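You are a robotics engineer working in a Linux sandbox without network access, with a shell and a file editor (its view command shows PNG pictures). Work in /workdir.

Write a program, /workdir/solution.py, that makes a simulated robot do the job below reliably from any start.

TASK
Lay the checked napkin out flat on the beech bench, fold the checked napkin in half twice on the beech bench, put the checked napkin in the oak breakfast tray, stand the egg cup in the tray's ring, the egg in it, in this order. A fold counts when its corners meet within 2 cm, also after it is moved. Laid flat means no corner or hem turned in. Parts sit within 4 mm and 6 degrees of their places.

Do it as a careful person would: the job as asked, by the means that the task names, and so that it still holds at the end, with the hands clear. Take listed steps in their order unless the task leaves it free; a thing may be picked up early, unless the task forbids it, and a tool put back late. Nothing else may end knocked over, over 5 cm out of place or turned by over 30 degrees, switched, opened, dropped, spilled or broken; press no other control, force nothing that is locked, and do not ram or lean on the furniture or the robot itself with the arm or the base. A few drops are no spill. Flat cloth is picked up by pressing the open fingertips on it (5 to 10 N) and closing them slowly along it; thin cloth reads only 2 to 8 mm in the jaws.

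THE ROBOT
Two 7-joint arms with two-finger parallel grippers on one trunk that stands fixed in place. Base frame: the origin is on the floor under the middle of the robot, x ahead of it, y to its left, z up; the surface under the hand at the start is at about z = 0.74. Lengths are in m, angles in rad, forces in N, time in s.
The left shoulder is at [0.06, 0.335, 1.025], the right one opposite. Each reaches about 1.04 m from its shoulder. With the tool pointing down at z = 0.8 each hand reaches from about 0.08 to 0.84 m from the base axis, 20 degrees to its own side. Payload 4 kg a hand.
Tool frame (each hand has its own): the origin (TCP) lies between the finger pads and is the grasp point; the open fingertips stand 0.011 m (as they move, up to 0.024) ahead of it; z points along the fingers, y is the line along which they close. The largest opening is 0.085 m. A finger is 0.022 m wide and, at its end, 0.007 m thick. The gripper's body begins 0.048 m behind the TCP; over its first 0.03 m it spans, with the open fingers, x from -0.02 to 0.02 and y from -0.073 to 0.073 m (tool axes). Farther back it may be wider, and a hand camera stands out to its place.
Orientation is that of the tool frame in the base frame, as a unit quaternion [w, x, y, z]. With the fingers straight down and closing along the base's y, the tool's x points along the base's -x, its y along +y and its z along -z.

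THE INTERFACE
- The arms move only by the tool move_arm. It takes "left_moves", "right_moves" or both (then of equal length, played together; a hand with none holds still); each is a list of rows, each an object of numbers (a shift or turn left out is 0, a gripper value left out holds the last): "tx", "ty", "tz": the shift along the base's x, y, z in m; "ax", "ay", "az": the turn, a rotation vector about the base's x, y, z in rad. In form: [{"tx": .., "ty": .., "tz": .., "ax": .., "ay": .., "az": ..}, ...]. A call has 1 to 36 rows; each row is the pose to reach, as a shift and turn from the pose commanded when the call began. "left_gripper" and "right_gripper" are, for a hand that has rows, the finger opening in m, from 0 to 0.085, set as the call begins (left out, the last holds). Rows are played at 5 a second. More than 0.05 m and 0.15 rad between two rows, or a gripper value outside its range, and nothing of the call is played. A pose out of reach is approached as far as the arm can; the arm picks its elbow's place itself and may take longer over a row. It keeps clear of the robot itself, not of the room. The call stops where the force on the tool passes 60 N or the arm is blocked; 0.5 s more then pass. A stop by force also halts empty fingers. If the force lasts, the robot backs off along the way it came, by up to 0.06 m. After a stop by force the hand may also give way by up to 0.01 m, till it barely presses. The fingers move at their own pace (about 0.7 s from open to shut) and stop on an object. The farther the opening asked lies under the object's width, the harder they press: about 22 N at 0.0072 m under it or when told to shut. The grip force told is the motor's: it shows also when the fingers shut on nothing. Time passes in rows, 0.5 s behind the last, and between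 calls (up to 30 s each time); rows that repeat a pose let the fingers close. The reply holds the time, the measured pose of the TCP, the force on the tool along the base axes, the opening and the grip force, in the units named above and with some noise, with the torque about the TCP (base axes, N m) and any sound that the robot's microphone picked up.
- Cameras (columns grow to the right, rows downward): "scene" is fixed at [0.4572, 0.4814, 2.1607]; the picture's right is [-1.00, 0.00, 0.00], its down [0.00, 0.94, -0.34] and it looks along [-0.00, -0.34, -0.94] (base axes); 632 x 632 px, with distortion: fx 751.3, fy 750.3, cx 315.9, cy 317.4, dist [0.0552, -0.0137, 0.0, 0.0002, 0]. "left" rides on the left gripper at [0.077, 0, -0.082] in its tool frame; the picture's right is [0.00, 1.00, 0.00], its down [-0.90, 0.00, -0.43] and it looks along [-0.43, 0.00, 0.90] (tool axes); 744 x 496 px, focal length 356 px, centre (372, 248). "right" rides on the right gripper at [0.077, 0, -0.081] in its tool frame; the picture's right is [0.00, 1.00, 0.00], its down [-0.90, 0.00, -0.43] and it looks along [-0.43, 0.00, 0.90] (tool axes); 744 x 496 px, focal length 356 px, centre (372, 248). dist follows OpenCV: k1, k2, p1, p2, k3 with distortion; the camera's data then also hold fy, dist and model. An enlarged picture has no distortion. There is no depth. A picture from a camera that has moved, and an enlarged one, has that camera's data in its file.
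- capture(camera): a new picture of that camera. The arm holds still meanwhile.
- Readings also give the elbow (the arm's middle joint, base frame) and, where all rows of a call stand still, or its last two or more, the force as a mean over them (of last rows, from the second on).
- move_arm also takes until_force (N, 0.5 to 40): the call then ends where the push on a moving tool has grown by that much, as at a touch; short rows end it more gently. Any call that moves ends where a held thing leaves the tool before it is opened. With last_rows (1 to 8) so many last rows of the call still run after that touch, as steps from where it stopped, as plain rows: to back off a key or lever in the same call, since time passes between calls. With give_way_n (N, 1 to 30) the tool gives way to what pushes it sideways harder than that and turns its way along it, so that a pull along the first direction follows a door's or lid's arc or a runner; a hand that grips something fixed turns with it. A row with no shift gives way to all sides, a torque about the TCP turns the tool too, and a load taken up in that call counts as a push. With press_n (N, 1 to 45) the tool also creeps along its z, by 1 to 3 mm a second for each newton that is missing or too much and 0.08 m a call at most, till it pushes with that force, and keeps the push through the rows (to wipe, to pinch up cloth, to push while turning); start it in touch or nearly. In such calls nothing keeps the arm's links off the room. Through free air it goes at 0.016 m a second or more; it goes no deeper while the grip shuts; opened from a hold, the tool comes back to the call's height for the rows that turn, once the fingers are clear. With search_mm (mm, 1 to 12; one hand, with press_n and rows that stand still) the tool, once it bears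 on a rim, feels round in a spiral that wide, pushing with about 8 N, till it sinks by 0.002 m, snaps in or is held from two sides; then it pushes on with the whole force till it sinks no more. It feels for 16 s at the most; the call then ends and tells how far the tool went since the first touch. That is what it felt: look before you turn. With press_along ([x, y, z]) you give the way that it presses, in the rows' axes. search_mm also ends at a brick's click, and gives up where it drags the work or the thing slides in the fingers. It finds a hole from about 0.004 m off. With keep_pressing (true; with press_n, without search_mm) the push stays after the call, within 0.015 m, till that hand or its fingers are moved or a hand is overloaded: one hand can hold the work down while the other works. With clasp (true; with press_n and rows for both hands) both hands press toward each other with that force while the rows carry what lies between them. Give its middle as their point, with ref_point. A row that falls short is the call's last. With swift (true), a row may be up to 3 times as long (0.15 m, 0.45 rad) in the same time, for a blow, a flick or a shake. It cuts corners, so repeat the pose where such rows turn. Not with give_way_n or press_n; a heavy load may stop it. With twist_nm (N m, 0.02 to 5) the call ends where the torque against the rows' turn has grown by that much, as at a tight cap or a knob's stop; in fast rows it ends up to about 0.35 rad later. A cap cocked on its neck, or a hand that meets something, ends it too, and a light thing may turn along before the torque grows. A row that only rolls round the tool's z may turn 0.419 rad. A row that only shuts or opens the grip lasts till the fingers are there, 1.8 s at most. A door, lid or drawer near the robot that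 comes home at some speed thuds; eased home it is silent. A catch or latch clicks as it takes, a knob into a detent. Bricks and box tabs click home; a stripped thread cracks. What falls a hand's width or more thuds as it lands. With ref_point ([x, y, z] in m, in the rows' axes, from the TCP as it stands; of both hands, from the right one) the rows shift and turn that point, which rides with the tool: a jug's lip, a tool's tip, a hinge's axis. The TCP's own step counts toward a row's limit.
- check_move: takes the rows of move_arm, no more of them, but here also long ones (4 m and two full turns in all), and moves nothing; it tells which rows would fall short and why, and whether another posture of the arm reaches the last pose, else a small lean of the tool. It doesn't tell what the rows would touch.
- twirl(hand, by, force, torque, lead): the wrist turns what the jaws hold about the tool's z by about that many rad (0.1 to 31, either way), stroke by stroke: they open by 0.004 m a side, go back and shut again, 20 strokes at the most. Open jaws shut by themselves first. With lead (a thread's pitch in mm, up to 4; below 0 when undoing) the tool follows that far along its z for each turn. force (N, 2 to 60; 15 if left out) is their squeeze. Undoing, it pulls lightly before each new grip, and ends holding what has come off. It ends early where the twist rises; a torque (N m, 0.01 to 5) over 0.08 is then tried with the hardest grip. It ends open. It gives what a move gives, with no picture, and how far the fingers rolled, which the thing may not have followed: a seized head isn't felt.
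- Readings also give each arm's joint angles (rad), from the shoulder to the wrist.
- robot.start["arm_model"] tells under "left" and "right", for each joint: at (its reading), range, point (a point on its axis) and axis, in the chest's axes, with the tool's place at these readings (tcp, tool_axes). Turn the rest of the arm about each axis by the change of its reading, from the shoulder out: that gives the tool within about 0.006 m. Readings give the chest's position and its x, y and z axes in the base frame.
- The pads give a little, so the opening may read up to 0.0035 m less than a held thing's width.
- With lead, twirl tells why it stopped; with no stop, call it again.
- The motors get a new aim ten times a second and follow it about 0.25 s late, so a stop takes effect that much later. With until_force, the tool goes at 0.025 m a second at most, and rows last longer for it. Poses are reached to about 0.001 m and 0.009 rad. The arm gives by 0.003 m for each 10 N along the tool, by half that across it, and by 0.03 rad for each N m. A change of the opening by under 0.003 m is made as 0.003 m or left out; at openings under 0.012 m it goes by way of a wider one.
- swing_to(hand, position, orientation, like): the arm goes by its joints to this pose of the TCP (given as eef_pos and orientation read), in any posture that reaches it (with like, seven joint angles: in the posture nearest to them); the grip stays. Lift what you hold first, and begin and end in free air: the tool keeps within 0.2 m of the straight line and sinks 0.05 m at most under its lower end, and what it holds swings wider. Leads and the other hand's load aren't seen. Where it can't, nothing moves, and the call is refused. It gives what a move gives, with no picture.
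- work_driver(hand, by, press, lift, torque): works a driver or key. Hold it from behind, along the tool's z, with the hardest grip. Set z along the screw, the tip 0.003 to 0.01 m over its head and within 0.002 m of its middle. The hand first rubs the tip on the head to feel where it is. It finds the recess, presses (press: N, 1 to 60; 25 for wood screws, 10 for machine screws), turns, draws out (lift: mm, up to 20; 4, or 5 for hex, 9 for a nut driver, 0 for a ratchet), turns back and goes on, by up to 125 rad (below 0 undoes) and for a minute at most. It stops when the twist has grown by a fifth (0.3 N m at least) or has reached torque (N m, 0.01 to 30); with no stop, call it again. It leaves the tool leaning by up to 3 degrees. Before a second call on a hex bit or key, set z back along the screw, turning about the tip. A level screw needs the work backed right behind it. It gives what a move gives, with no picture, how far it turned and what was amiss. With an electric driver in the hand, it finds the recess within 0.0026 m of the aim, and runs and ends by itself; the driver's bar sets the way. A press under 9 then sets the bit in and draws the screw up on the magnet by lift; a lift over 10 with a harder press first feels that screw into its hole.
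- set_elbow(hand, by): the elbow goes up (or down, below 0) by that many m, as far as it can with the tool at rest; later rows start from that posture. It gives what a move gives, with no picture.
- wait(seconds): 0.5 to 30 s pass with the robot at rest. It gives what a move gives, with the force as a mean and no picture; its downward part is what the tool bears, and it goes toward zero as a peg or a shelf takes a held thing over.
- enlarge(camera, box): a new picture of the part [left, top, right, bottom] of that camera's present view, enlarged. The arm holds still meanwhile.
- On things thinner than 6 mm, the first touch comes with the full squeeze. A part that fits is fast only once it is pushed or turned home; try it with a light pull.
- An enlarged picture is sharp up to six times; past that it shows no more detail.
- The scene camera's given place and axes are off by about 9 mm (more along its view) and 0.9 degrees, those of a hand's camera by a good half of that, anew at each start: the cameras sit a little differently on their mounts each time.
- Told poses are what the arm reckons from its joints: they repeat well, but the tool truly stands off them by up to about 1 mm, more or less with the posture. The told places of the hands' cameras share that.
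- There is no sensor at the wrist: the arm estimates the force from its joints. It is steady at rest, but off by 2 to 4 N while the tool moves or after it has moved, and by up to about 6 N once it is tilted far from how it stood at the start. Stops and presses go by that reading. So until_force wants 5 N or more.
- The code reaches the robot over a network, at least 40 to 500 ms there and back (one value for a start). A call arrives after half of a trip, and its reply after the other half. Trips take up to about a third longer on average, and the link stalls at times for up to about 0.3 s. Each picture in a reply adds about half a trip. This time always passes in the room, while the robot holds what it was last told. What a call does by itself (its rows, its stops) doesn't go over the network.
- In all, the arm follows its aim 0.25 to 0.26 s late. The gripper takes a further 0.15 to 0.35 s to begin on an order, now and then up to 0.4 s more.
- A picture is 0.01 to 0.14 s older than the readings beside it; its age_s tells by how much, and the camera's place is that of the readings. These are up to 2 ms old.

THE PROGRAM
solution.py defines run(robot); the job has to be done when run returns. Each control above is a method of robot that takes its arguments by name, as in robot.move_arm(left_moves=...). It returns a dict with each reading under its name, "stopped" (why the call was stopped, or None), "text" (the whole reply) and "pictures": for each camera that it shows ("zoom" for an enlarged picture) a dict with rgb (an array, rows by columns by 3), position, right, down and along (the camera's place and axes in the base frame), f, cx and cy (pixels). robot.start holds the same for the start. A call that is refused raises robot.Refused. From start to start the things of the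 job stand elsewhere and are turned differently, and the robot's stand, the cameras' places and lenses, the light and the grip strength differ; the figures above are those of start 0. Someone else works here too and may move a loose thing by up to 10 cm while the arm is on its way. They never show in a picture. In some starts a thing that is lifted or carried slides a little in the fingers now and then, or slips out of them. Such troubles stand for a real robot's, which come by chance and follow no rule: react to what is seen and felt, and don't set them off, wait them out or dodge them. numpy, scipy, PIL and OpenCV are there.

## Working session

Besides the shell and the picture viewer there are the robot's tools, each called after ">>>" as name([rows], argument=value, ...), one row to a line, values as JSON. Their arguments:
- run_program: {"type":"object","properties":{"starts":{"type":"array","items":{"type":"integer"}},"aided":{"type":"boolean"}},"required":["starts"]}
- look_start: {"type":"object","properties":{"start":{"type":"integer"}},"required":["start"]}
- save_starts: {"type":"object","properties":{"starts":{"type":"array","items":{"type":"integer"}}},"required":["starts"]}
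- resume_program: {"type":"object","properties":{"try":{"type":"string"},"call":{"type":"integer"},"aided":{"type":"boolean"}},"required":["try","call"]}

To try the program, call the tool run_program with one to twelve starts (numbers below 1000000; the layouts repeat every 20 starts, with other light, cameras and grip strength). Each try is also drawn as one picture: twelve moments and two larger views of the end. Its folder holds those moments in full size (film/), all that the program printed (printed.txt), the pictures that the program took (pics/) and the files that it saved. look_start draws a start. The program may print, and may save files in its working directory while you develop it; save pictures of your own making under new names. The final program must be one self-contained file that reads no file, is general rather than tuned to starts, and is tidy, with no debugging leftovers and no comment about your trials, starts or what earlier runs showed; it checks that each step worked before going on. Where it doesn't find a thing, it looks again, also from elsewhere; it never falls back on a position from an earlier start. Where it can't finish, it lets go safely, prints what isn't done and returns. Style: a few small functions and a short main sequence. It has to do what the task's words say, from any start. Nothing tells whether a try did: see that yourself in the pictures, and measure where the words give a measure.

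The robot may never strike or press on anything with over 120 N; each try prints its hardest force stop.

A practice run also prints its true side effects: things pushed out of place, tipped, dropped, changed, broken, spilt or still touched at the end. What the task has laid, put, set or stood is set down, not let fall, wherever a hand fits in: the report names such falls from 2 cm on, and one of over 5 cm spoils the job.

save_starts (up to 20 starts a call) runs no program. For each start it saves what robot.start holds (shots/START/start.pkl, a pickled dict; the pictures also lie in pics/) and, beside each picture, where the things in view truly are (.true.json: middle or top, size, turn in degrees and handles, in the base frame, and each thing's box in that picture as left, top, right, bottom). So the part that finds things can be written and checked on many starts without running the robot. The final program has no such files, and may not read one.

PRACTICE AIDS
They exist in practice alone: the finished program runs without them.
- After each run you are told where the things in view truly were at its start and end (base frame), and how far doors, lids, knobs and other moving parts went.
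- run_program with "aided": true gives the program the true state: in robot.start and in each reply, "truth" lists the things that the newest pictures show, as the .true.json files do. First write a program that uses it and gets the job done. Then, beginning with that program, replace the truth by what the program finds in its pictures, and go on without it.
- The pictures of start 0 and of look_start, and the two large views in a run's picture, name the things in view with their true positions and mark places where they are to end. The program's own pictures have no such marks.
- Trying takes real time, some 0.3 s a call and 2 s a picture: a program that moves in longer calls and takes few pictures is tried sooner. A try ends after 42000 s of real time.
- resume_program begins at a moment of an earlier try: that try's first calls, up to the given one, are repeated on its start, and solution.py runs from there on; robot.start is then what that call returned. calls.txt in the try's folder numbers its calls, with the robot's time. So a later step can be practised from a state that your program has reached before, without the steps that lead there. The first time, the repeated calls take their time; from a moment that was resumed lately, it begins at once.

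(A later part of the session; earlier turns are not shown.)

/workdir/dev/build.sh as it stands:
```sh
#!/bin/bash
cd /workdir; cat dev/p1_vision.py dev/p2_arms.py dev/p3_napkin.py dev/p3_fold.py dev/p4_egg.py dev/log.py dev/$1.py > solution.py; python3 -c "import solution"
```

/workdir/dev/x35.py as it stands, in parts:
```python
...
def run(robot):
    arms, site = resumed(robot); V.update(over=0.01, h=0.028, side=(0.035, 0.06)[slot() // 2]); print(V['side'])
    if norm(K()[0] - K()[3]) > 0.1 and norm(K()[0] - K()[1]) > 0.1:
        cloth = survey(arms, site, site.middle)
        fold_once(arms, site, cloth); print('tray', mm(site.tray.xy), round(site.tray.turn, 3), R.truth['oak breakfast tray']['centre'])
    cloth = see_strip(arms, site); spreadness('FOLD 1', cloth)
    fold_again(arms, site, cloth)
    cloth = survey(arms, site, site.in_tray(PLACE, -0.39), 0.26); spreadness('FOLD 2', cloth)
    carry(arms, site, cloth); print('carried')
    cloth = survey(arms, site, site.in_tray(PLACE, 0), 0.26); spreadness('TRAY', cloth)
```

```bash
cd /workdir; cat dev/p1_vision.py; cat dev/p2_arms.py
```

```text
"""Spread and fold the napkin, lay it in the tray, then set the egg cup in its ring and the egg in the cup."""
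from collections import namedtuple

import cv2
import numpy as np
from scipy import ndimage
from scipy.optimize import least_squares
from scipy.spatial.transform import Rotation

HANDS = ('left', 'right')
SIDE = {'left': 1, 'right': -1}
BENCH = 0.74                    # height of the bench top
NAPKIN = 0.374                  # side of the napkin as it lies
CHECK = 0.03                    # period of its stripes
HEM = 0.01                      # width of the stripe along each hem
TRAY = np.array([0.32, 0.244, 0.762])      # length and width inside the rim, and the rim's height
TRAY_FLOOR = 0.746
PLACE = 0.038                   # from the tray's middle to that of the part which its ring leaves free
RIM = 0.008                     # thickness of the tray's rim
BOARD = np.array([0.11, 0.2, 0.75])
OPEN = 0.085                    # widest opening of the jaws
TIP = 0.024                     # how far the shut fingertips stand ahead of the TCP


# ---------------------------------------------------------------- geometry

def unit(angle):
    return np.array([np.cos(angle), np.sin(angle)])


def bearing(v):
    return np.arctan2(v[1], v[0])


def wrap(angle, mid=0.0, period=2 * np.pi):
    return mid + (angle - mid + period / 2) % period - period / 2


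def norm(v):
    return np.linalg.norm(v, axis=-1)


def along(v):
    return v / norm(v)[..., None]


def left_of(v):
    return v[..., ::-1] * [-1, 1]


def lifted(xy, z):
    xy = np.asarray(xy, float)
    return np.concatenate([xy, np.broadcast_to(z, xy.shape[:-1])[..., None]], -1)


# ---------------------------------------------------------------- pictures

def axes(pic):
    return np.array([pic['right'], pic['down'], pic['along']])


def project(pic, points):
    q = (points - pic['position']) @ axes(pic).T
    return q[..., :2] / np.maximum(q[..., 2:], 1e-3) * pic['f'] + [pic['cx'], pic['cy']]


def pixels(image, px):
    return ndimage.map_coordinates(image, [px[..., 1] - 0.5, px[..., 0] - 0.5], order=1, mode='nearest')


def remounted(pic, fix):
    """The picture with its camera shifted by fix[:3] and turned by fix[3:], in the camera's own axes."""
    right, down, ahead = Rotation.from_rotvec(fix[3:] @ axes(pic)).apply(axes(pic))
    return dict(pic, position=pic['position'] + fix[:3] @ axes(pic), right=right, down=down, along=ahead)


def mount_error(pic, to_base):
    """How a hand camera truly sits, from the edges of the open finger pads in its picture."""
    edges = [((0.0111, 0.0438, -0.022), (0.0111, 0.0438, 0.008), (0, 1, 0)),
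             ((-0.0111, 0.0425, -0.019), (-0.0111, 0.0425, 0.007), (-1, 0, 0)),
             ((-0.007, 0.0425, 0.011), (0.007, 0.0425, 0.011), (0, 0, 1))]
    model = np.array([np.linspace((a, n), (b, n), 14) * [1, s, 1] for s in (1, -1) for a, b, n in edges])
    points = to_base(model[:, :, 0].reshape(-1, 3))
    px = project(pic, points)
    normal = along(left_of(np.gradient(px.reshape(6, -1, 2), axis=1).reshape(-1, 2)))
    brighter = project(pic, to_base((model[:, :, 0] + 0.001 * model[:, :, 1]).reshape(-1, 3))) - px
    normal *= np.sign(np.sum(normal * brighter, 1))[:, None]
    grey = pic['rgb'].astype(np.float32).mean(-1)
    shifts = np.mgrid[-12:12.1:0.75, -12:12.1:0.75, -24:25:2].reshape(3, -1).T / 1000
    q, n = project(pic, points[::2] - (shifts @ axes(pic))[:, None]), 2.5 * normal[::2]
    soft = cv2.GaussianBlur(np.log(grey + 4), (0, 0), 1.5)
    fix = np.r_[shifts[np.argmax(np.tanh(3 * (pixels(soft, q + n) - pixels(soft, q - n))).mean(1))], 0, 0, 0]
    grey, n = cv2.GaussianBlur(grey, (0, 0), 0.7), normal[:, None]
    for reach in (4, 2.5):
        q = project(remounted(pic, fix), points)[:, None] + np.arange(-reach, reach, 0.1)[:, None] * n
        found = q[np.arange(len(q)), np.argmax(pixels(grey, q + n) - pixels(grey, q - n), 1)]
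        fix = least_squares(lambda f: np.r_[np.sum((project(remounted(pic, f), points) - found) * normal, 1), f[3:] / 0.004],
                            fix, loss='soft_l1', f_scale=0.5, x_scale=1e-3).x
    return fix


def past_fingers(pic, to_base, opening=OPEN):
    """Mask of the pixels that the fingers leave free."""
    free, shut = np.ones(pic['rgb'].shape[:2], np.uint8), 1 - opening / OPEN
    sections = [(0.0125, 0.0125, 0.0415, 0.052), (-0.005, 0.013, 0.0415, 0.059), (-0.04, 0.02, 0.0415, 0.078)]
    for side in (1, -1):
        box = np.array([(s * x, side * (y - 0.0415 * shut), z + 0.013 * shut) for z, x, *ys in sections for y in ys for s in (1, -1)])
        cv2.fillConvexPoly(free, cv2.convexHull(project(pic, to_base(box)).astype(np.int32)), 0)
    free[int(project(pic, to_base(np.array([0.0, 0, -0.018])))[1]):] = 0
    return free


class Top:
    """A picture redrawn as seen from straight above, on the plane at height z: rows run along x, columns along y."""

    def __init__(self, pic, centre, half, z=BENCH + 0.002, res=0.001):
        self.res, self.origin = res, np.asarray(centre[:2]) - half
        n = int(2 * half / res)
        px = project(pic, lifted(self.xy(np.mgrid[:n, :n].transpose(1, 2, 0)), z)).astype(np.float32) - 0.5
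        self.seen = cv2.remap(pic['free'], px, None, cv2.INTER_NEAREST) > 0
        self.seen[[0, -1]] = self.seen[:, [0, -1]] = False
        self.rgb = cv2.remap(np.ascontiguousarray(pic['rgb']), px, None, cv2.INTER_LINEAR, borderMode=cv2.BORDER_REPLICATE)
        self.log = np.log(cv2.GaussianBlur(self.rgb.astype(np.float32), (0, 0), 0.8) + 4)
        r, g, b = self.log.transpose(2, 0, 1)
        self.red, self.tan, self.light = r - g, g - b, (r + g + b) / 3

    def xy(self, ij):
        return self.origin + np.asarray(ij) * self.res

    def at(self, image, xy):
        ij = (xy - self.origin) / self.res
        return ndimage.map_coordinates(image.astype(np.float32), [ij[..., 0], ij[..., 1]], order=1, mode='nearest')


def blur(image, sigma):
    return cv2.GaussianBlur(image.astype(np.float32), (0, 0), sigma)


def disc(radius):
    return cv2.getStructuringElement(cv2.MORPH_ELLIPSE, (2 * max(1, round(radius)) + 1,) * 2)


def grow(mask, radius):
    return cv2.dilate(mask.astype(np.uint8), disc(radius)) > 0


def shrink(mask, radius):
    return cv2.erode(mask.astype(np.uint8), disc(radius)) > 0


def biggest(mask, weight):
    labels, n = ndimage.label(mask)
    return labels == 1 + np.argmax(ndimage.sum(weight, labels, range(1, n + 1))) if n else mask


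# ---------------------------------------------------------------- seeing the napkin

Corner = namedtuple('Corner', 'xy back ahead index match')    # back and ahead: its two sides, going anticlockwise
Hem = namedtuple('Hem', 'ends ways sense clean')              # a stretch from a corner on, its ways run anticlockwise


def napkin_mask(top):
    mm = 0.001 / top.res
    lit = top.seen & (top.light > 3.2)
    if not lit.any():
        return None
    redder = top.red - top.tan
    checks = lit & (redder > max(0.5, np.percentile(redder[lit], 20) + 0.6)) & (top.red > 0.55)
    checks = grow(shrink(checks, 1.5 * mm), 1.5 * mm)
    near = biggest(grow(checks, 24 * mm), checks)
    checks &= near
    if checks.sum() < 600 * mm * mm:
        return None
    core = shrink(grow(checks, 24 * mm), 25 * mm)
    cloth = np.median(top.tan[core])
    around = grow(near, 15 * mm) & ~near & top.seen & (top.tan > cloth + 0.12)
    wood = np.median(top.tan[around]) if around.any() else cloth + 0.3
    sure = near & top.seen & (blur(top.tan, 1.5 * mm) < cloth + 0.25 * (wood - cloth)) | core
    sure = biggest(grow(shrink(sure, 2 * mm), 2 * mm), checks)
    rim = grow(sure, 8 * mm) & ~grow(sure, 3 * mm) & top.seen
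    wood = (blur(np.minimum(top.tan, wood) * rim, 8 * mm) + 0.01 * wood) / (blur(rim, 8 * mm) + 0.01)
    mask = grow(sure, 6 * mm) & top.seen & (top.tan < (cloth + wood) / 2) | shrink(sure, 2 * mm)
    mask &= grow(shrink(mask, 2 * mm), 3 * mm)
    return ndimage.binary_fill_holes(biggest(mask, checks))


def outline(top, mask):
    """The mask's border, anticlockwise, one point a millimetre."""
    c = max(cv2.findContours(mask.astype(np.uint8), cv2.RETR_EXTERNAL, cv2.CHAIN_APPROX_NONE)[0], key=len)[:, 0, ::-1]
    c = ndimage.gaussian_filter1d(top.xy(c), 1.5, axis=0, mode='wrap')
    if np.sum(left_of(c) * np.roll(c, -1, 0)) < 0:
        c = c[::-1]
    c = c - 0.5 * top.res * left_of(along(np.roll(c, -2, 0) - np.roll(c, 2, 0) + 1e-9))
    c = np.vstack([c, c[:1]])
    s = np.r_[0, np.cumsum(norm(np.diff(c, axis=0)))]
    return np.stack([np.interp(np.arange(0, s[-1], 0.001), s, k) for k in c.T], 1)


def stripes(depth):
    """The pattern at a depth from a hem: 1 in the hem's own colour, -1 in the other."""
    return np.clip(2 * np.sin((HEM - depth) * 2 * np.pi / CHECK), -1, 1)


def standard(v):
    v = v - v.mean(-1, keepdims=True)
    return v / (norm(v)[..., None] + 1e-6)


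class Cloth:
    """The napkin in one picture: its outline, its corners and its stripes."""

    def __init__(self, top, mask):
        self.top, self.mask, self.dye = top, mask, np.exp(-top.red)
        self.edge = outline(top, mask)
        self.centre = (self.edge.min(0) + self.edge.max(0)) / 2
        self.whole = top.seen[grow(mask, 10)].all()
        self.area = mask.sum() * top.res ** 2
        n = len(self.edge)
        back, ahead = along(np.roll(self.edge, 30, 0) - self.edge), along(np.roll(self.edge, -30, 0) - self.edge)
        bend = np.where(np.sum(left_of(ahead) * back, 1) > 0, np.sum(back * ahead, 1), -1)
        tips = [i for i in range(n) if bend[i] > -0.65 and bend[i] == bend[np.arange(i - 25, i + 26) % n].max()]
        in_sight = shrink(top.seen, 7)
        self.tips = [self.corner_at(i) for i in tips if top.at(in_sight, self.piece(i - 30, i + 30)).all()]
        self.way = along(ndimage.gaussian_filter1d(self.edge, 12, axis=0, order=1, mode='wrap'))
        depth = np.arange(0.002, 0.033, 0.001)
        band = top.at(self.dye, self.edge[:, None] + depth[:, None] * left_of(self.way)[:, None])
        self.hemlike = standard(ndimage.uniform_filter1d(band, 30, axis=0, mode='wrap')) @ standard(stripes(depth))

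    def piece(self, i, j):
        return self.edge[np.arange(i, j) % len(self.edge)]

    def corner_at(self, i):
        """A tip of the outline, and how well its stripes match those at a true corner."""
        sides = self.piece(i - 42, i - 6)[::-1], self.piece(i + 7, i + 43)
        back, ahead = (along(np.polyfit(np.arange(36), s, 1)[0]) for s in sides)
        lengths = np.linalg.lstsq(np.stack([back, -ahead], 1), sides[1].mean(0) - sides[0].mean(0), rcond=None)[0]
        xy = sides[0].mean(0) + lengths[0] * back
        u, v = np.mgrid[0.003:0.048:0.0015, 0.003:0.048:0.0015].reshape(2, -1)
        grid = xy + u[:, None] * back + v[:, None] * ahead
        if norm(xy - self.edge[i]) > 0.012:
            return Corner(self.edge[i], back, ahead, i, 0.0)
        dye = standard(self.top.at(self.dye, grid))
        return Corner(xy, back, ahead, i, np.sqrt(2) * min(abs(dye @ standard(stripes(d))) for d in (u, v)))

    def promise(self, tip):
        """How likely a tip is a free corner: true to the pattern, crisp and far out."""
        offsets = [(self.piece(tip.index + i, tip.index + i + 35) - tip.xy) @ left_of(side) for i, side in ((-35, tip.back), (0, tip.ahead))]
        return tip.match - min(0.5, 250 * np.sqrt(np.mean(np.square(offsets)))) + 12 * norm(tip.xy - self.edge.mean(0))

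    def hem_match(self, a, b):
        """How well the stripes along the outline from corner a to corner b match a hem, at the worst place."""
        match = self.hemlike[np.arange(a.index + 30, a.index + (b.index - a.index) % len(self.edge) - 30) % len(self.edge)]
        return max(match.min(), -match.max()) if len(match) > 70 else 0.0

    def hems(self):
        """The long stretches of hem that run straight from a tip."""
        found = []
        for tip in self.tips:
            for sense, side in ((1, tip.ahead), (-1, tip.back)):
                i = (tip.index + sense * np.arange(40, 345)) % len(self.edge)
                match = self.hemlike[i] * np.sign(self.hemlike[i[0]])
                n = np.argmin(np.r_[(match > 0.3) & (sense * self.way[i] @ side > 0.8), False])
                if n < 190 or match[:n].mean() < 0.62:
                    continue
                ways = self.way[i[0]], self.way[i[n - 15]]
                end = self.edge[i[n - 1]] + 0.015 * sense * ways[1]
                mate = self.tip_near(end, 0.03) if n > 280 else None
                found.append(Hem((tip.xy, mate.xy if mate else end), ways, sense, tip.match + (mate.match if mate else 0)))
        return found

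    def four_tips(self, facing=0.0):
        """The tips at the corners of the box; None if one is lacking."""
        tips = [self.tip_near(xy, 0.05) for xy in self.box(facing)]
        return tips if all(tips) else None

    def box(self, facing=0.0):
        """The corners of the least rectangle round the outline, anticlockwise from the near left one."""
        box = cv2.boxPoints(cv2.minAreaRect(self.edge.astype(np.float32))).astype(float)
        return np.array(sorted(box, key=lambda xy: wrap(bearing(xy - box.mean(0)) - facing, 1.5 * np.pi)))

    def tip_near(self, xy, reach):
        return min((t for t in self.tips if norm(t.xy - xy) < reach), key=lambda t: norm(t.xy - xy), default=None)

    def stripe_phase(self, xy, direction, depths=(0.008, 0.038)):
        """Distance from xy, a point on the outline, along its direction to the nearest middle of a red stripe."""
        s = np.arange(-0.04, 0.0401, 0.001)
        band = xy + s[:, None, None] * direction + np.arange(*depths, 0.001)[:, None] * left_of(direction)
        weight = np.exp(-0.5 * (s / 0.015) ** 2)[:, None] * self.top.at(shrink(self.mask & self.top.seen, 2), band)
        k = np.broadcast_to(2 * np.pi / CHECK * s[:, None], weight.shape)
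        rows = np.concatenate([np.stack([np.cos(k), np.sin(k)], -1), np.broadcast_to(np.eye(k.shape[1]), k.shape + k.shape[1:])], -1)
        root = np.sqrt(weight).ravel()
        c = np.linalg.lstsq(rows.reshape(root.size, -1) * root[:, None], -self.top.at(self.dye, band).ravel() * root, rcond=None)[0]
        return bearing(c) * CHECK / (2 * np.pi)


def see_napkin(pic, centre, half, res=0.001, height=0.002):
    top = Top(pic, centre, half, BENCH + height, res)
    mask = napkin_mask(top)
    return None if mask is None else Cloth(top, mask)


# ---------------------------------------------------------------- seeing the tray and the board

Frame = namedtuple('Frame', 'xy turn match')


def rectangle(size, frame):
    ex = unit(frame.turn)
    return frame.xy + np.array([(1, 1), (-1, 1), (-1, -1), (1, -1)]) * size[:2] / 2 @ np.array([ex, left_of(ex)])


def depth_in(size, frame, xy):
    """How far a point lies inside a rectangle; below 0 outside it."""
    return cv2.pointPolygonTest(rectangle(size, frame).astype(np.float32), tuple(map(float, xy)), True)


def find_rectangle(pic, size, centre, half, step):
    """Where the light steps up (or down, below 0) going out over all four sides of a rectangle of this size."""
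    best = Frame(np.asarray(centre, float), 0.0, 0.0)
    for res, turns in ((0.003, np.arange(-0.7, 0.71, 0.035)), (0.001, np.arange(-0.035, 0.036, 0.007))):
        top = Top(pic, best.xy, half, size[2], res)
        light = np.where(top.seen, top.light, np.nan)
        a, b, n = round(size[0] / 2 / res), round(size[1] / 2 / res), len(light)
        found = []
        for turn in best.turn + turns:
            warp = cv2.getRotationMatrix2D((n / 2, n / 2), -np.degrees(turn), 1)
            gx, gy = np.tanh(np.nan_to_num(np.gradient(cv2.warpAffine(light, warp, (n, n), borderValue=np.nan))) / step)
            gx, gy = ndimage.uniform_filter1d(gx, 2 * b, 1), ndimage.uniform_filter1d(gy, 2 * a, 0)
            score = (gx[2 * a:, b:-b] - gx[:-2 * a, b:-b] + gy[a:-a, 2 * b:] - gy[a:-a, :-2 * b]) / 4
            i, j = (np.unravel_index(np.argmax(score), score.shape) + np.array([a, b]) - n / 2) * res
            found.append(Frame(top.xy(n / 2) + i * unit(turn) + j * left_of(unit(turn)), turn, float(score.max())))
        best, half = max(found, key=lambda f: f.match), max(size[:2]) / 2 + 0.02
    return best


def rim_offset(pic, xy, across):
    """How far from xy, going `across`, the middle of the rim's top lies: a band lighter than both its sides."""
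    top = Top(pic, xy, 0.07, TRAY[2], 0.0005)
    offsets = np.arange(-0.01, 0.0101, 0.0005)
    lines = xy + offsets[:, None, None] * across + np.linspace(-0.04, 0.04, 40)[:, None] * left_of(across)
    steps = [np.subtract(*(top.at(top.light, lines + side * (RIM / 2 + d) * across).mean(1) for d in (-0.001, 0.001))) for side in (1, -1)]
    return offsets[np.argmax(np.tanh(np.divide(steps, 0.15)).sum(0))]


# ---------------------------------------------------------------- seeing the round things

# level: height of the widest circle over the foot; hue: weights of the red, tan and light by which it stands out;
# hold: height of the fingertips on it; early: how much too soon the hand may be stopped when it is set in its place
Round = namedtuple('Round', 'name radius level hue hold early')
CUP = Round('egg cup', 0.025, 0.042, (-0.5, -0.5, 0), 0.022, 0.004)
EGG = Round('egg', 0.0215, 0.026, (2, 0.7, 0.15), 0.016, 0.009)
RING = Round('ring', 0.03, 0.01, (-0.6, 0.6, 0.15), None, None)
Circle = namedtuple('Circle', 'xy match')


def find_circle(pic, thing, centre, half, floor):
    """The middle of a round thing that stands at height floor: where its hue steps down all round."""
    for res, gap, step in ((0.0015, 0.003, 0.05), (0.0004, 0.0012, 0.15)):
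        top = Top(pic, centre, half + thing.radius + gap, floor + thing.level, res)
        hue = blur(np.dot(np.stack([top.red, top.tan, top.light], -1), thing.hue), 0.0006 / res)
        hue[~top.seen | grow(shrink(top.red - top.tan > 0.45, 0.002 / res), 0.008 / res)] = np.nan
        ways = unit(np.arange(48) * np.pi / 24).T
        steps = (np.subtract(*(np.roll(hue, np.rint(-r / res * way).astype(int), (0, 1)) for r in (thing.radius - gap, thing.radius + gap)))
                 for way in ways)
        edge = int((thing.radius + gap) / res)
        score = sum(np.nan_to_num(np.tanh(s / step)) for s in steps)[edge:-edge, edge:-edge] / len(ways)
        centre = top.xy(np.add(np.unravel_index(np.argmax(score), score.shape), edge))
        match, half = score.max() if res > 0.001 else match, 0.004
    return Circle(centre, match)


# ---------------------------------------------------------------- moving the arms

class Trouble(Exception):
    """A step did not go as planned."""


def pose(xy, height, heading=0.0, lean=(0, 0)):
    """Place of the shut fingertips over the bench, bearing of the camera's side, and the fingers' lean to x and y."""
    return np.array([xy[0], xy[1], BENCH + height, heading, *lean], float)


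def raised(p, by):
    return p + [0, 0, by, 0, 0, 0]


def moved(p, by):
    return p + [by[0], by[1], 0, 0, 0, 0]


def attitude(p):
    return Rotation.from_rotvec([p[5], -p[4], 0]) * Rotation.from_euler('xz', [np.pi, p[3]])


def behind(p, distance):
    return p[:3] - distance * attitude(p).apply([0, 0, 1])


def shoulder(hand):
    return np.array([0.06, SIDE[hand] * 0.335, 1.025])


def reaches(hand, p, margin=0.0):
    return 0.235 + margin < norm(behind(p, TIP + 0.31) - shoulder(hand)) < 0.71 - margin


def leaned(hand, p, way=None):
    """The pose, with the fingers leaning (only along way, if given) as far as the arm's reach needs."""
    way = along(p[:2] - shoulder(hand)[:2]) if way is None else way
    tries = (p + [0, 0, 0, 0, *(sign * lean * way)] for lean in np.arange(0, 1.1, 0.02) for sign in (1, -1))
    return next((q for q in tries if reaches(hand, q)), p)


def round_shoulder(hand, a, b):
    """A pose half-way from a to b; where that way passes too near the shoulder, one that leads round it."""
    way = np.linspace(a, b, 21)
    wrists = np.array([behind(p, TIP + 0.31) for p in way]) - shoulder(hand)
    i = np.argmin(norm(wrists))
    return moved(way[i], (0.27 - norm(wrists[i, :2])) * along(wrists[i, :2])) if norm(wrists[i]) < 0.234 else way[10]


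def easy(hand, xy, heading, period=2 * np.pi):
    """The heading, as the wrist takes it with the least twist."""
    return wrap(heading, bearing(xy - shoulder(hand)[:2]) - 0.3 * SIDE[hand], period)


def above(xy, height):
    """A pose from which the hand's camera looks down on xy; it keeps back from the wall shelf."""
    x = min(xy[0] - 0.07, 0.5)
    return pose((x, xy[1]), height, 0, (0.28 + (xy[0] - 0.07 - x) / (height + 0.15), 0))


def parked(hand):
    return pose((0.42, SIDE[hand] * 0.48), 0.28)


class Arms:
    """Both arms and their cameras, worked by poses."""

    def __init__(self, robot):
        self.robot, self.reply = robot, robot.start
        self.aim = {h: self.pose(h) for h in HANDS}
        self.grip = {h: OPEN for h in HANDS}
        self.mount = {h: mount_error(robot.start['pictures'][h], self.to_base(h)) for h in HANDS}
        for hand in HANDS:
            if self.reply[hand + '_joint angles'][2] > 0:
                self.swing(hand, parked(hand))

    def attitude(self, hand):
        return Rotation.from_quat(np.roll(self.reply[hand + '_orientation'], -1))

    def to_base(self, hand):
        return lambda points: self.attitude(hand).apply(points) + self.reply[hand + '_eef_pos']

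    def pose(self, hand):
        down = self.attitude(hand).apply([0, 0, 1])
        p = np.r_[self.to_base(hand)([0, 0, TIP]), 0, np.arccos(np.clip(-down[2], -1, 1)) * unit(bearing(down))]
        forearm = bearing(behind(p, TIP + 0.31) - self.reply[hand + '_elbow'])
        heading = -(attitude(p).inv() * self.attitude(hand)).as_rotvec()[2]
        p[3] = wrap(heading, forearm - SIDE[hand] * self.reply[hand + '_joint angles'][6])
        return p

    def opening(self, hand):
        return self.reply[hand + '_opening']

    def holds(self, hand):
        return self.opening(hand) > self.grip[hand] + (0.0015 if self.grip[hand] else 0.0007)

    def row(self, hand, p):
        shift = behind(p, TIP) - behind(self.aim[hand], TIP)
        turn = (attitude(p) * attitude(self.aim[hand]).inv()).as_rotvec()
        return dict(zip(('tx', 'ty', 'tz', 'ax', 'ay', 'az'), np.r_[shift, turn].tolist()))

    def play(self, paths, grip=None, **mode):
        if grip is not None:
            self.grip.update({h: float(grip) for h in paths})
            mode.update({h + '_gripper': float(grip) for h in paths})
        for i in range(0, len(next(iter(paths.values()))), 36):
            self.reply = self.robot.move_arm(**{h + '_moves': [self.row(h, p) for p in path[i:i + 36]]
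                                                for h, path in paths.items()}, **mode)
            self.aim.update({h: raised(self.pose(h), -0.0003 * mode.get('press_n', 0)) for h in paths})
            if 'until_force' in mode:
                return
            if self.reply['stopped']:
                raise Trouble(self.reply['stopped'])
            for hand, path in paths.items():
                goal = path[:i + 36][-1]
                if 'press_n' not in mode and norm(self.aim[hand][:3] - goal[:3]) > 0.012 + 0.25 * (goal[2] - BENCH):
                    raise Trouble('a hand fell short of its place')

    def go(self, goals, grip=None, step=0.045, rest=0, **mode):
        """Move each hand named in goals in straight lines through its poses."""
        ways = {h: np.array([self.aim[h]] + [leaned(h, p) for p in np.atleast_2d(g)]) for h, g in goals.items()}
        legs = np.diff(list(ways.values()), axis=1)
        turning = abs(legs[..., 3]) + norm(legs[..., 4:])
        rows = np.maximum((norm(legs[..., :3]) + TIP * norm(legs[..., 4:])) / step, turning / 0.145).max(0)
        marks = np.r_[0, np.cumsum(np.maximum(1, np.ceil(rows)))]
        times = np.arange(1, marks[-1] + 1 + rest)
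        self.play({h: np.stack([np.interp(times, marks, k) for k in way.T], 1) for h, way in ways.items()}, grip, **mode)

    def still(self, hands, rows=1, grip=None, **mode):
        self.play({h: [self.aim[h]] * rows for h in hands}, grip, **mode)

    def lift(self, hands, by, grip=None, step=0.025):
        self.go({h: raised(self.aim[h], by) for h in hands}, grip, step)

    def travel(self, goals, grip=OPEN):
        """Go through free air: rise first, keep off the shoulder, and come down only at the end."""
        def route(hand, start, goal):
            level = max(min(start[2], goal[2]), BENCH + 0.1)
            a, b = (raised(p, max(0, level - p[2])) for p in (start, goal))
            return [a, round_shoulder(hand, a, b), b, goal]
        self.go({h: route(h, self.aim[h], p) for h, p in goals.items()}, grip, rest=1)

    def swing(self, hand, p):
        """Go to a pose by the joints, into the usual posture."""
        like = [-0.15, 0.3, -0.5, 1.55, 0.15, 1.33, -SIDE[hand] * p[3] - 0.3]
        self.reply = self.robot.swing_to(hand=hand, position=behind(p, TIP).tolist(), like=list(map(float, like)),
                                         orientation=np.roll(attitude(p).as_quat(), 1).tolist())
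        self.aim[hand] = self.pose(hand)

    def look(self, hand):
        pic = remounted(self.robot.capture(camera=hand)['pictures'][hand], self.mount[hand])
        return dict(pic, free=past_fingers(pic, self.to_base(hand), self.opening(hand)))

    def look_at(self, xy, height, hand=None):
        """A picture of a place on the bench, with the other hand out of the way."""
        hand = hand or ('left' if xy[1] > 0.02 else 'right')
        self.travel({h: above(xy, height) if h == hand else parked(h) for h in HANDS})
        return self.look(hand)
```

```bash
cd /workdir; cat dev/p4_egg.py; cat dev/x34.py; cat dev/x10.py; diff dev/p3_v2.py dev/p3_napkin.py | head -300
```

```text
# ---------------------------------------------------------------- the egg cup and the egg

CLEAR = 0.072                   # height over the bench at which a carried thing's foot clears the egg
SEEN = 0.8                      # match from which a circle is believed
IN_CUP = TRAY_FLOOR + 0.02      # height of the egg's foot in the cup


def floor_at(site, xy):
    return BOARD[2] if depth_in(BOARD, site.board, xy) > -0.003 else TRAY_FLOOR if depth_in(TRAY, site.tray, xy) > 0 else BENCH


def search(arms, site, thing, guess):
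    """Roughly where a round thing stands; where it is not near the guess, the rest of the bench is looked over."""
    for xy in (guess, site.board.xy, site.middle, site.tray.xy, site.board.xy + (0.2, 0), site.board.xy + (0, -0.15)):
        seen = find_circle(arms.look_at(xy, 0.24), thing, xy, 0.2, floor_at(site, xy))
        if seen.match > SEEN:
            return seen.xy
    raise Trouble(f'the {thing.name} is not in sight')


def standing_back(p):
    """The pose from which the camera looks nearly straight down on what is under p."""
    return moved(p, -(0.055 + 0.04 * norm(p[4:])) * unit(p[3]))


def stance(hand, xy, lean):
    """A pose over xy with this lean, from which the hand can look and go down; None if it has none."""
    for heading in bearing(xy - shoulder(hand)[:2]) + SIDE[hand] * np.array([0, -0.5, 0.5, -1, 1, -1.5]):
        p = pose(xy, CLEAR + 0.028, heading, lean * unit(heading))
        if all(reaches(hand, q, 0.012) for q in (p, raised(p, -CLEAR), standing_back(p))):
            return p


def carrier(start, goal):
    """The hand that can carry a thing upright from start to goal with the least lean, and that lean."""
    for lean in np.arange(0, 0.8, 0.03):
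        for hand in HANDS:
            if all(stance(hand, xy, lean) is not None for xy in (start, goal)):
                return hand, lean
    raise Trouble('no hand reaches both places')


def sight(arms, hand, p, thing, floor):
    """Where a round thing near p stands, as seen from straight above."""
    for _ in range(3):
        arms.travel({hand: standing_back(p)}, None)
        seen = find_circle(arms.look(hand), thing, p[:2], 0.11, floor)
        if seen.match < SEEN:
            break
        if norm(seen.xy - p[:2]) < 0.015:
            return seen.xy
        p = np.r_[seen.xy, p[2:]]
    raise Trouble(f'the {thing.name} is not where it was')


def grasp(arms, site, hand, p, thing):
    """Take the thing near p and lift it; gives the height of the fingertips over its foot."""
    arms.travel({h: standing_back(p) if h == hand else parked(h) for h in HANDS})
    xy = sight(arms, hand, p, thing, floor_at(site, p[:2]))
    floor, hold, width = floor_at(site, xy), thing.hold + 0.011 * norm(p[4:]), 2 * thing.radius
    low = np.r_[xy, floor + hold, p[3:]]
    if not reaches(hand, low):
        raise Trouble(f'the {thing.name} was moved')
    arms.go({hand: np.r_[xy, p[2:]]}, width + 0.021, rest=2)
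    arms.go({hand: low}, until_force=9)
    seen = find_circle(arms.look(hand), thing, xy, 0.03, floor)
    if norm(arms.aim[hand][:3] - low[:3]) > 0.005 or seen.match < 0.4 or norm(seen.xy - xy) > 0.007:
        raise Trouble(f'the {thing.name} is not between the fingers')
    arms.go({hand: low}, width + 0.008)
    arms.still([hand], 3, width - 0.008)
    arms.go({hand: [raised(low, 0.02), raised(low, BENCH + CLEAR - floor)]}, step=0.02)
    if not arms.holds(hand):
        raise Trouble(f'the {thing.name} is not in the hand')
    return hold


def lower(arms, hand, xy, height):
    """Lower the held thing at xy until it is borne. Gives how far over that height the fingertips then stand."""
    low = np.r_[xy, height, arms.aim[hand][3:]]
    arms.go({hand: [np.r_[xy, arms.aim[hand][2:]], raised(low, 0.028)]}, step=0.02, rest=2)
    arms.go({hand: raised(low, -0.01)}, step=0.003, until_force=5)
    return arms.aim[hand][2] - height


def let_go(arms, hand):
    width = arms.opening(hand)
    for more in (0.004, 0.018):
        arms.still([hand], 2, min(OPEN, width + more))
    arms.lift([hand], 0.08)


def set_aside(arms, site):
    """Bring the hands up, and stand what one of them holds at the free place. Gives that place, if one did."""
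    arms.go({h: raised(p, max(0, BENCH + 0.1 - p[2])) for h, p in arms.aim.items()}, step=0.025)
    xy = site.middle - (0.08, 0)
    for hand in filter(arms.holds, HANDS):
        arms.travel({hand: np.r_[xy, arms.aim[hand][2:]]}, None)
        lower(arms, hand, xy, BENCH + 0.02)
        let_go(arms, hand)
        return xy


def stand_in(arms, site, thing, holder, goal, foot, known=None):
    """Stand the thing in its holder near goal. Gives where the hand let go of it.

    `known` is such a place for the holder itself; it is truer than sight as long as the two agree.
    """
    start = site.board.xy
    for _ in range(6):
        try:
            start = search(arms, site, thing, start)
            hand, lean = carrier(start, goal)
            hold = grasp(arms, site, hand, stance(hand, start, lean), thing)
            over = stance(hand, goal, lean)
            goal = sight(arms, hand, over, holder, TRAY_FLOOR)
            if not arms.holds(hand):
                raise Trouble(f'the {thing.name} slipped')
            xy = known if known is not None and norm(known - goal) < 0.004 else goal
            if lower(arms, hand, xy, foot + hold) > thing.early:
                raise Trouble(f'the {thing.name} is borne too high')
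            placed, start = arms.aim[hand][:2], goal
            let_go(arms, hand)
            if norm(sight(arms, hand, np.r_[goal, over[2:]], thing, foot) - goal) > 0.006:
                raise Trouble(f'the {thing.name} does not sit in the {holder.name}')
            return placed
        except Trouble as trouble:
            print(f'placing the {thing.name}:', trouble)
            aside = set_aside(arms, site)
            start = start if aside is None else aside
    raise Trouble(f'the {thing.name} would not go into the {holder.name}')

def spreadness(tag, cloth):
    k = K(); b = cloth.box(); s = norm(b[[3, 1]] - b[0]); tips = [cloth.tip_near(xy, 0.05) for xy in b]
    pairs = sorted(norm(k[:, None] - k)[np.triu_indices(4, 1)] * 1000)
    print(f'{tag} box {mm(s)} fill {cloth.area / s.prod():.2f} match', [t and round(float(t.match), 2) for t in tips], 'pairs', np.round(pairs[:2] if pairs[-1] > 200 else pairs[-1:]).astype(int).tolist(), mm(k - [0, 0, BENCH]))

def run(robot):
    arms, site = resumed(robot)
    cloth = survey(arms, site, site.middle)
    fold_once(arms, site, cloth); print('tray', mm(site.tray.xy), round(site.tray.turn, 3), R.truth['oak breakfast tray']['centre'])
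    cloth = survey(arms, site, site.in_tray(PLACE, -0.3), 0.3); spreadness('FOLD 1', cloth)
    fold_again(arms, site, cloth)
    cloth = survey(arms, site, site.in_tray(PLACE, -0.39), 0.26); spreadness('FOLD 2', cloth)
    carry(arms, site, cloth)
    cloth = survey(arms, site, site.in_tray(PLACE, 0), 0.26); spreadness('TRAY', cloth)
    cup = stand_in(arms, site, CUP, RING, search(arms, site, RING, site.tray.xy), TRAY_FLOOR)
    stand_in(arms, site, EGG, CUP, cup, IN_CUP, cup)
    arms.travel({h: parked(h) for h in HANDS})

def retake(arms, holds, v):
    way = unit(np.pi); o = 0.036
    arms.travel({h: raised(p, 0.07) for h, p in holds.items()}); zoom()
    if v == 0:
        arms.go({h: raised(p, 0.03) for h, p in holds.items()}, o); arms.go({h: raised(p, -0.001) for h, p in holds.items()}, step=0.015)
        for g in (0.018, 0): arms.still(HANDS, 1, g)
    else:
        spots = {h: moved(p, 0.008 * way) - [0, 0, 0.001, 0, *(0.12 * way)] for h, p in holds.items()}
        arms.go({h: raised(p, 0.03) for h, p in spots.items()}, o); arms.go(spots, step=0.015)
        shut(arms, HANDS, o, {h: -way for h in HANDS})
    arms.lift(HANDS, 0.02, 0.0, 0.01); zoom(); rel(f'retaken {v}', arms)
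    if not all(map(arms.holds, HANDS)): raise Trouble('missed')

def spreadness(tag, cloth):
    k = K(); b = cloth.box(); s = norm(b[[3, 1]] - b[0])
    pairs = sorted(norm(k[:, None] - k)[np.triu_indices(4, 1)] * 1000)
    print(f'  {tag} box {(s * 1000).round()} fill {cloth.area / s.prod():.2f} at {b.mean(0).round(3)} pairs {np.round(pairs[:2] if pairs[-1] > 200 else pairs[-1:]).astype(int).tolist()}', str(((k - k.mean(0)) * 1000).round().astype(int).tolist()).replace(', ', ' '), R.truth['checked napkin']['top_z'])

def run(robot):
    arms = Arms(begin(robot, 370)); site = Site(arms)
    L = [80, 81, 82, 89, 90, 94, 87, 102, 114, 101, 110, 100]; k = L.index(START) if START in L else 0
    V['pinch'], V['end'] = [('across', 'press'), ('across', 'lean'), ('diag', 'press'), ('along', 'press')][k % 4]
    V['bare'], V['roll'] = [(0.007, 0.25), (0.009, 0.2), (0.006, 0.3)][k % 3]
    print('variant', *V.values())
    folds, steps, view, n = 0, [], (np.array([0.6, site.y - 0.3]), 0.46), k // 2
    try:
        while True:
            cloth = survey(arms, site, *view)
            if folds: spreadness(f'FOLD {folds}', cloth)
            try:
                if folds >= 2:
                    if norm(K()[:, None] - K()).max() > 0.07: return
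                    n += 1; retake(arms, holds, n % 2); folds += 1
                    if folds % 2:
                        ahead = -unit(site.tray.turn); end = site.napkin_place() + 0.072 * ahead; view = (site.napkin_place(), 0.24)
                        drape(arms, end, ahead, SHORT * [1, 1, 0] + [0, 0.006, 0])
                    else:
                        view = ((site.near + 0.14, site.y + 0.04), 0.24)
                        drape(arms, np.array([site.near + 0.06, site.y + 0.04]), unit(np.pi), HALVES * [1, 1, 0] + [0, 0.0, 0])
                    holds = dict(arms.aim); release(arms, HANDS)
                elif folds == 1 and lies_folded(cloth, (NAPKIN, NAPKIN / 2), 0.02) and cloth.four_tips():
                    holds = fold_again(arms, site, cloth); folds, view = 2, ((site.near + 0.14, site.y + 0.04), 0.24)
                elif lies_flat(cloth):
                    folds, view = 1, (site.middle + (0, 0.03), 0.36); fold_once(arms, site, cloth)
                else:
                    folds, view = 0, (site.middle, 0.46); spread(arms, site, cloth, steps); print('  ', steps[-1])
            except Trouble as trouble:
                print('TROUBLE', trouble); set_down(arms, site)
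                if folds >= 2: return
    except (Trouble, SystemError) as e: print('END', e)
5c5
< def locate(arms, name, size, step, guess, hand):
---
> def locate(arms, name, size, step, guess, hand, height=0.44):
10c10
<         seen = find_rectangle(arms.look_at(xy, 0.44, hand), size, xy, 0.42, step)
---
>         seen = find_rectangle(arms.look_at(xy, height, hand), size, xy, 0.42, step)
32,33c32,41
<     def napkin_place(self):
<         return self.tray.xy + 0.038 * unit(self.tray.turn)
---
>     def find_tray(self, arms):
>         """Find the tray anew; a look from close above its right rim tells that rim's place to a millimetre."""
>         self.tray = locate(arms, 'tray', TRAY, 0.07, self.tray.xy, 'left', 0.32)
>         rim, across = self.in_tray(PLACE, -(TRAY[1] + RIM) / 2), left_of(unit(self.tray.turn))
>         arms.travel({'left': pose(rim - (0.05, 0), 0.08)})
>         self.tray = self.tray._replace(xy=self.tray.xy + rim_offset(arms.look('left'), rim, across) * across)
> 
>     def in_tray(self, x, y):
>         """A point given from the tray's middle, along the tray's own axes."""
>         return self.tray.xy + x * unit(self.tray.turn) + y * left_of(unit(self.tray.turn))
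40,41c48,49
< CURTAIN = np.array([(0.43, 0.39, -0.75), (0.425, 0.36, -0.75), (0.35, 0.315, -0.6), (0.09, 0.065, -0.1), (0.02, 0.016, 0), (0, 0.005, 0)])
< HALVES = [(0.27, 0.206, 0), (0.27, 0.176, 0), (0.18, 0.141, -0.1), (0.085, 0.086, -0.2), (0.005, 0.016, -0.4), (0, 0.006, -0.4)]
---
> CURTAIN = np.array([(0.43, 0.39, -0.75), (0.425, 0.36, -0.75), (0.35, 0.315, -0.6), (0.09, 0.065, -0.1), (0.02, 0.02, 0)])
> HALVES = np.array([(0.27, 0.215, 0), (0.27, 0.176, 0), (0.18, 0.141, -0.1), (0.085, 0.086, -0.2), (0.005, 0.016, -0.4), (0, 0.006, -0.4)])
81,82c89,90
< def pinch(arms, spots, opening, toward=None, rise=0.03):
<     """Press the open fingertips on the cloth, shut them slowly and lift a little.
---
> def shut(arms, hands, opening, toward=None):
>     """Shut the jaws slowly while they press on the cloth.
86,88c94
<     arms.travel({h: raised(p, 0.03) for h, p in spots.items()}, opening)
<     arms.go(spots)
<     arms.still(spots, 4, press_n=9)
---
>     arms.still(hands, 4, press_n=9)
90c96
<         arms.play({h: [moved(arms.aim[h], s * opening * toward[h]) for s in (1 / 12, 1 / 6)] if toward else [arms.aim[h]] for h in spots},
---
>         arms.play({h: [moved(arms.aim[h], s * opening * toward[h]) for s in (1 / 12, 1 / 6)] if toward else [arms.aim[h]] for h in hands},
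91a98,104
> 
> 
> def pinch(arms, spots, opening, rise=0.03):
>     """Gather the cloth between the fingertips and lift it a little."""
>     arms.travel({h: raised(p, 0.03) for h, p in spots.items()}, opening)
>     arms.go(spots)
>     shut(arms, spots, opening)
97c110,118
< def drape(arms, end, way, path, span=None):
---
> def unpinch(arms, opening, outward):
>     """Open the jaws while they press, which draws the gathered cloth flat again, each hand going its way outward."""
>     arms.still(HANDS, 4, press_n=6)
>     for share in (1 / 2, 1):
>         arms.play({h: [moved(arms.aim[h], s * opening * outward[h]) for s in (0, 1 / 8, 1 / 4)] for h in HANDS}, share * opening, press_n=6)
>     arms.lift(HANDS, 0.05)
> 
> 
> def drape(arms, end, way, path, span=None, ledge=0.0):
101,103c122,125
<     turn = wrap(bearing(abs(left_of(way))) - bearing(line))
<     top = end - path[0][0] * way
<     steps = [(middle + s * (top - middle), 0.03 + s ** 0.5 * (path[0][1] - 0.03), s * path[0][2], s) for s in (0.1, 0.4, 0.7)]
---
>     turn = wrap(bearing(left_of(way)) - bearing(line), 0, np.pi)
>     top, (_, peak, tilt) = end - path[0][0] * way, path[0]
>     rising = [(0, 0.3), (0, 0.9), (0.1, 1)] if span is None else [(0.1, 0.37), (0.4, 0.66), (0.7, 0.85)]
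>     steps = [(middle + s * (top - middle), up * peak, s * tilt, s) for s, up in rising]
106a129
>         splay = start[hand][4:] @ along(line) if norm(line) < 0.22 else 0
108c131
<             out = SIDE[hand] * unit(bearing(line) + share * turn)
---
>             across = unit(bearing(line) + share * turn)
110c133
<             yield pose(xy + half * out, height, start[hand][3] + share * turn, lean * way - max(0, 0.3 - 3 * half) * out)
---
>             yield pose(xy + SIDE[hand] * half * across, height + ledge * (hand == 'left'), start[hand][3] + share * turn, lean * way + splay * across)
111a135
>     if V.get('hang'): R.enlarge(camera='scene', box=[230, 150, 430, 350]); rel('hangs', arms)
115d138
<     release(arms, HANDS)
161a185
>     release(arms, HANDS)
194a219,222
> V = dict(pinch='across', end='press', splay=0.45, yaw=0.45, off=0.0)
> NIP = 0.032                     # opening of the jaws for the pinch at a corner
> 
> 
196c224
<     """The ways in which both hands can take a hem near its ends, the jaws shutting along it."""
---
>     """The ways in which both hands can take a hem near its ends."""
199c227,228
<         places = [(xy + 0.034 * sense * way + 0.016 * left_of(way), left_of(way))
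---
>         a, b, turn = {'across': (0.013, 0.028, 0), 'diag': (0.0215, 0.0215, np.pi / 4), 'along': (0.028, 0.013, np.pi / 2)}[V['pinch']]
>         places = [(xy + a * sense * way + b * left_of(way), bearing(sense * way) - sense * turn + np.pi * (length < 0.27), left_of(way))
202c231
<             (left, inward), (right, _) = places[::side]
---
>             (left, _, inward), (right, _, _) = places[::side]
204,205c233,234
<             spots = {h: spot(h, xy, wrap(bearing(across), bearing(line) - np.pi / 2, np.pi)) for h, (xy, across) in zip(HANDS, places[::side])}
<             if line[1] > -0.04 and all(can_pinch(site, h, p) for h, p in spots.items()):
---
>             spots = {h: spot(h, xy, heading, 2 * np.pi if turn < 1 else np.pi) for h, (xy, heading, _) in zip(HANDS, places[::side])}
>             if line[1] > 0.01 and all(can_pinch(site, h, p) for h, p in spots.items()):
213,216c242,255
<     line = hold.spots['left'][:2] - hold.spots['right'][:2]
<     pinch(arms, hold.spots, 0.04, {h: -SIDE[h] * along(line) for h in HANDS})
<     end = site.middle + (hold.way * (NAPKIN / 2 - 0.015), hold.shift)
<     drape(arms, end, np.array([hold.way, 0]), CURTAIN * [1, 1, hold.way < 0], norm(line) - 0.04)
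---
>     pinch(arms, hold.spots, NIP)
>     span = norm(hold.spots['left'][:2] - hold.spots['right'][:2]) - {'across': 0.003, 'diag': 0.024, 'along': 0.032}[V['pinch']]
>     way = np.array([hold.way, 0])
>     drape(arms, site.middle + (NAPKIN / 2 - 0.03) * way + (0, hold.shift), way, CURTAIN * [1, 1, hold.way < 0], span)
>     jaws = {h: left_of(unit(arms.aim[h][3])) for h in HANDS}
>     outward = {h: jaws[h] * np.sign(jaws[h] @ (way + (0, SIDE[h]))) for h in HANDS}
>     ends = {h: pose(arms.aim[h][:2] + 0.02 * way, 0.003, arms.aim[h][3]) for h in HANDS}
>     if V['end'] == 'press':
>         arms.go({h: [raised(moved(p, 0.012 * way), 0.012), moved(p, 0.012 * (way - outward[h]))] for h, p in ends.items()}, step=0.015)
>         unpinch(arms, NIP + 0.008, outward)
>     else:
>         arms.go({h: p + np.r_[0, 0, 0.007, 0, 0.6 * outward[h]] for h, p in ends.items()})
>         arms.still(HANDS, 1, 0.014)
>         arms.go({h: raised(moved(arms.aim[h], -0.03 * outward[h]), 0.035) for h in HANDS}, step=0.015)
220c259,262
<     """For a napkin that lies nearly flat: strokes that draw its two worst corners out to where they belong."""
---
>     """For a napkin that lies nearly flat: strokes that bring its two worst corners to where they belong.
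> 
>     Each first goes inward, which rolls out a hem that is turned under, and then outward, which draws the cloth flat.
>     """
222c264
<     if not tips or cloth.area < 0.9 * NAPKIN ** 2:
---
>     if not tips or cloth.area < 0.85 * NAPKIN ** 2:
225c267
<     if min(c.match, d.match) < 0.62 or norm(c.xy - d.xy) < 0.97 * NAPKIN:
---
>     if min(c.match, d.match) < 0.55 or norm(c.xy - d.xy) < 0.965 * NAPKIN:
229,233c271,279
<     for hand, (tip, mate, inward) in zip(HANDS, sorted([(a, d, -way), (b, c, way)], key=lambda t: -t[0].xy[1])):
<         start = tip.xy + 0.014 * (inward - left_of(way))
<         end = mate.xy + (NAPKIN - 0.009) * left_of(way) + 0.01 * inward
<         strokes[hand] = [spot(hand, xy, bearing(way), np.pi) for xy in (start, end)]
<         if norm(end - start) > 0.06 or min(site.room(start), site.room(end)) < 0.014:
---
>     for hand, (tip, mate, sideways) in zip(HANDS, sorted([(a, d, -way), (b, c, way)], key=lambda t: -t[0].xy[1])):
>         inward = np.array([sideways, -left_of(way)])
>         corner = mate.xy + NAPKIN * left_of(way)
>         lack = inward @ (tip.xy - corner)
>         start = tip.xy + (0.008, 0.008) @ inward
>         turn = start + np.clip(2.4 * (lack - 0.003), 0, 0.055) @ inward
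>         end = corner + (0.005, 0.005) @ inward
>         strokes[hand] = [spot(hand, xy, bearing(way), np.pi) for xy in (start, turn, end)]
>         if norm(lack) > 0.075 or min(site.room(start), site.room(end)) < 0.014:
242c288
<     arms.go({h: arms.aim[h] + np.r_[(s[1] - s[0])[:2], 0, 0, 0, 0] for h, s in strokes.items()}, step=0.01, press_n=4)
---
>     arms.go({h: [moved(arms.aim[h], p - s[0]) for p in (s[1], s[1], s[2])] for h, s in strokes.items()}, step=0.012, press_n=4)
269,343d314
< 
< 
< # ---------------------------------------------------------------- folding the napkin
< 
< GATHER = 0.039                  # opening of the jaws for the pinch that starts a fold
< INSET = 0.016                   # from an edge to the middle of a finger that pinches it
< COVER = 0.011
< 
< 
< def trued(view, p, to_red, inset, depths=(0.008, 0.038)):
<     """The spot p at an edge, set by a close view: `inset` from the edge, and `to_red` beside a red stripe's middle."""
<     inward = -unit(p[3])
<     edge = view.edge[norm(view.edge - p[:2]) < 0.032]
<     if not len(edge):
<         raise Trouble('an edge is not where it was')
<     xy, way = p[:2] + np.median((edge - p[:2]) @ inward) * inward, -left_of(inward)
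<     return np.r_[xy + view.stripe_phase(xy + to_red, way, depths) * way + inset * inward, p[2:]]
< 
< 
< def middle_spots(arms, site, cloth, edges):
<     """Spots at two opposite edges, on the line between the stripes that halves them; the jaws shut along the edges.
< 
<     Also gives the step from that line to the middle of the red stripe beside it.
<     """
<     spots, reds = {}, {}
<     for hand, (a, b) in edges.items():
<         way, middle = along(b.xy - a.xy), (a.xy + b.xy) / 2
<         spots[hand] = spot(hand, middle + INSET * left_of(way), bearing(-left_of(way)))
<         reds[hand] = cloth.stripe_phase(middle, way) * way
<         if not can_pinch(site, hand, spots[hand]):
<             raise Trouble('the napkin lies out of reach')
<     to_red = CHECK / 4 * np.sign((reds['left'] + reds['right']) @ way) * way
<     apart = max(0, 0.3 - 1.5 * norm(spots['left'][:2] - spots['right'][:2]))
<     spots = {h: moved(p, reds[h] - to_red) - np.r_[0, 0, 0, 0, apart * unit(p[3])] for h, p in spots.items()}
<     return {h: trued(view, spots[h], to_red, INSET) for h, view in close_look(arms, spots).items()}, to_red
< 
< 
< def fold_once(arms, site, cloth):
<     """Lift the flat napkin by the middles of two hems and lay it down doubled, the fold at the far side."""
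<     near_left, near_right, far_right, far_left = cloth.four_tips()
<     pinch(arms, middle_spots(arms, site, cloth, {'left': (far_left, near_left), 'right': (near_right, far_right)})[0], GATHER)
<     drape(arms, np.array([site.napkin_place()[0] + NAPKIN / 4, site.y]), unit(0), HALVES)
< 
< 
< def fold_again(arms, site, cloth):
<     """Lift the doubled napkin by the middles of its fold and of its lower hem, and lay it down doubled again.
< 
<     A pinch at the open side takes only the upper layer, so the left hand first draws that one back.
<     """
<     near_left, near_right, far_right, far_left = cloth.four_tips()
<     spots, to_red = middle_spots(arms, site, cloth, {'left': (far_right, far_left), 'right': (near_left, near_right)})
<     fold, hem = spots['left'], spots['right']
<     inward = along(fold[:2] - hem[:2])
<     upper = pose(fold[:2] - 0.06 * inward, 0.006, fold[3], -0.25 * inward)
<     arms.go({'left': raised(upper, 0.11), 'right': moved(arms.aim['right'], -0.04 * inward)})
<     pinch(arms, {'left': upper}, 0.029)
<     arms.go({'left': raised(moved(upper, 0.015 * inward), 0.041)}, step=0.02, rest=1)
<     view = see_napkin(arms.look('right'), hem[:2], 0.13)
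<     if view is None:
<         raise Trouble('the napkin is not where it was')
<     lower_hem = trued(view, np.r_[hem[:4], -0.03 * inward], to_red, COVER - 0.011, (0.003, 0.015))
<     pinch(arms, {'right': lower_hem}, GATHER, rise=0.004)
<     arms.go({'left': moved(upper, 0.005 * inward)}, step=0.02)
<     arms.still(['left'], 1, GATHER)
<     pinch(arms, {'left': fold}, GATHER, rise=0.004)
<     arms.lift(HANDS, 0.026, step=0.015)
<     drape(arms, np.array([site.napkin_place()[0], min(site.y + 0.15, 0.24)]), unit(np.pi / 2), HALVES)
< 
< 
< def lies_folded(cloth, length, slack):
<     """Whether the napkin fills a rectangle half its side deep and `length` wide, with at most `slack` sticking out."""
<     box = cloth.box()
<     sides = norm(box[[1, 3]] - box[0])
<     excess = sides - (length, NAPKIN / 2)
<     return cloth.whole and excess.max() < slack and excess.min() > -0.012 and cloth.area > 0.92 * sides.prod()
```

```bash
cd /workdir; sed -i 's/V.update(over=0.01, h=0.028, side=(0.035, 0.06)\[slot() \/\/ 2\])/V.update(over=-0.005, h=0.028, side=0.06)/' dev/x35.py; dev/build.sh x35; grep -n "V.update" solution.py; ls -d */ | head; ls runs 2>/dev/null | tail -5; ls | tail -20
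```

```text
1188:    arms, site = resumed(robot); V.update(over=-0.005, h=0.028, side=0.06); print(V['side'])
__pycache__/
dev/
pics/
runs/
shots/
start0/
152_start114
153_start89
154_start114
155_start89
156_start114
__pycache__
dev
pics
runs
shots
solution.py
start0
```

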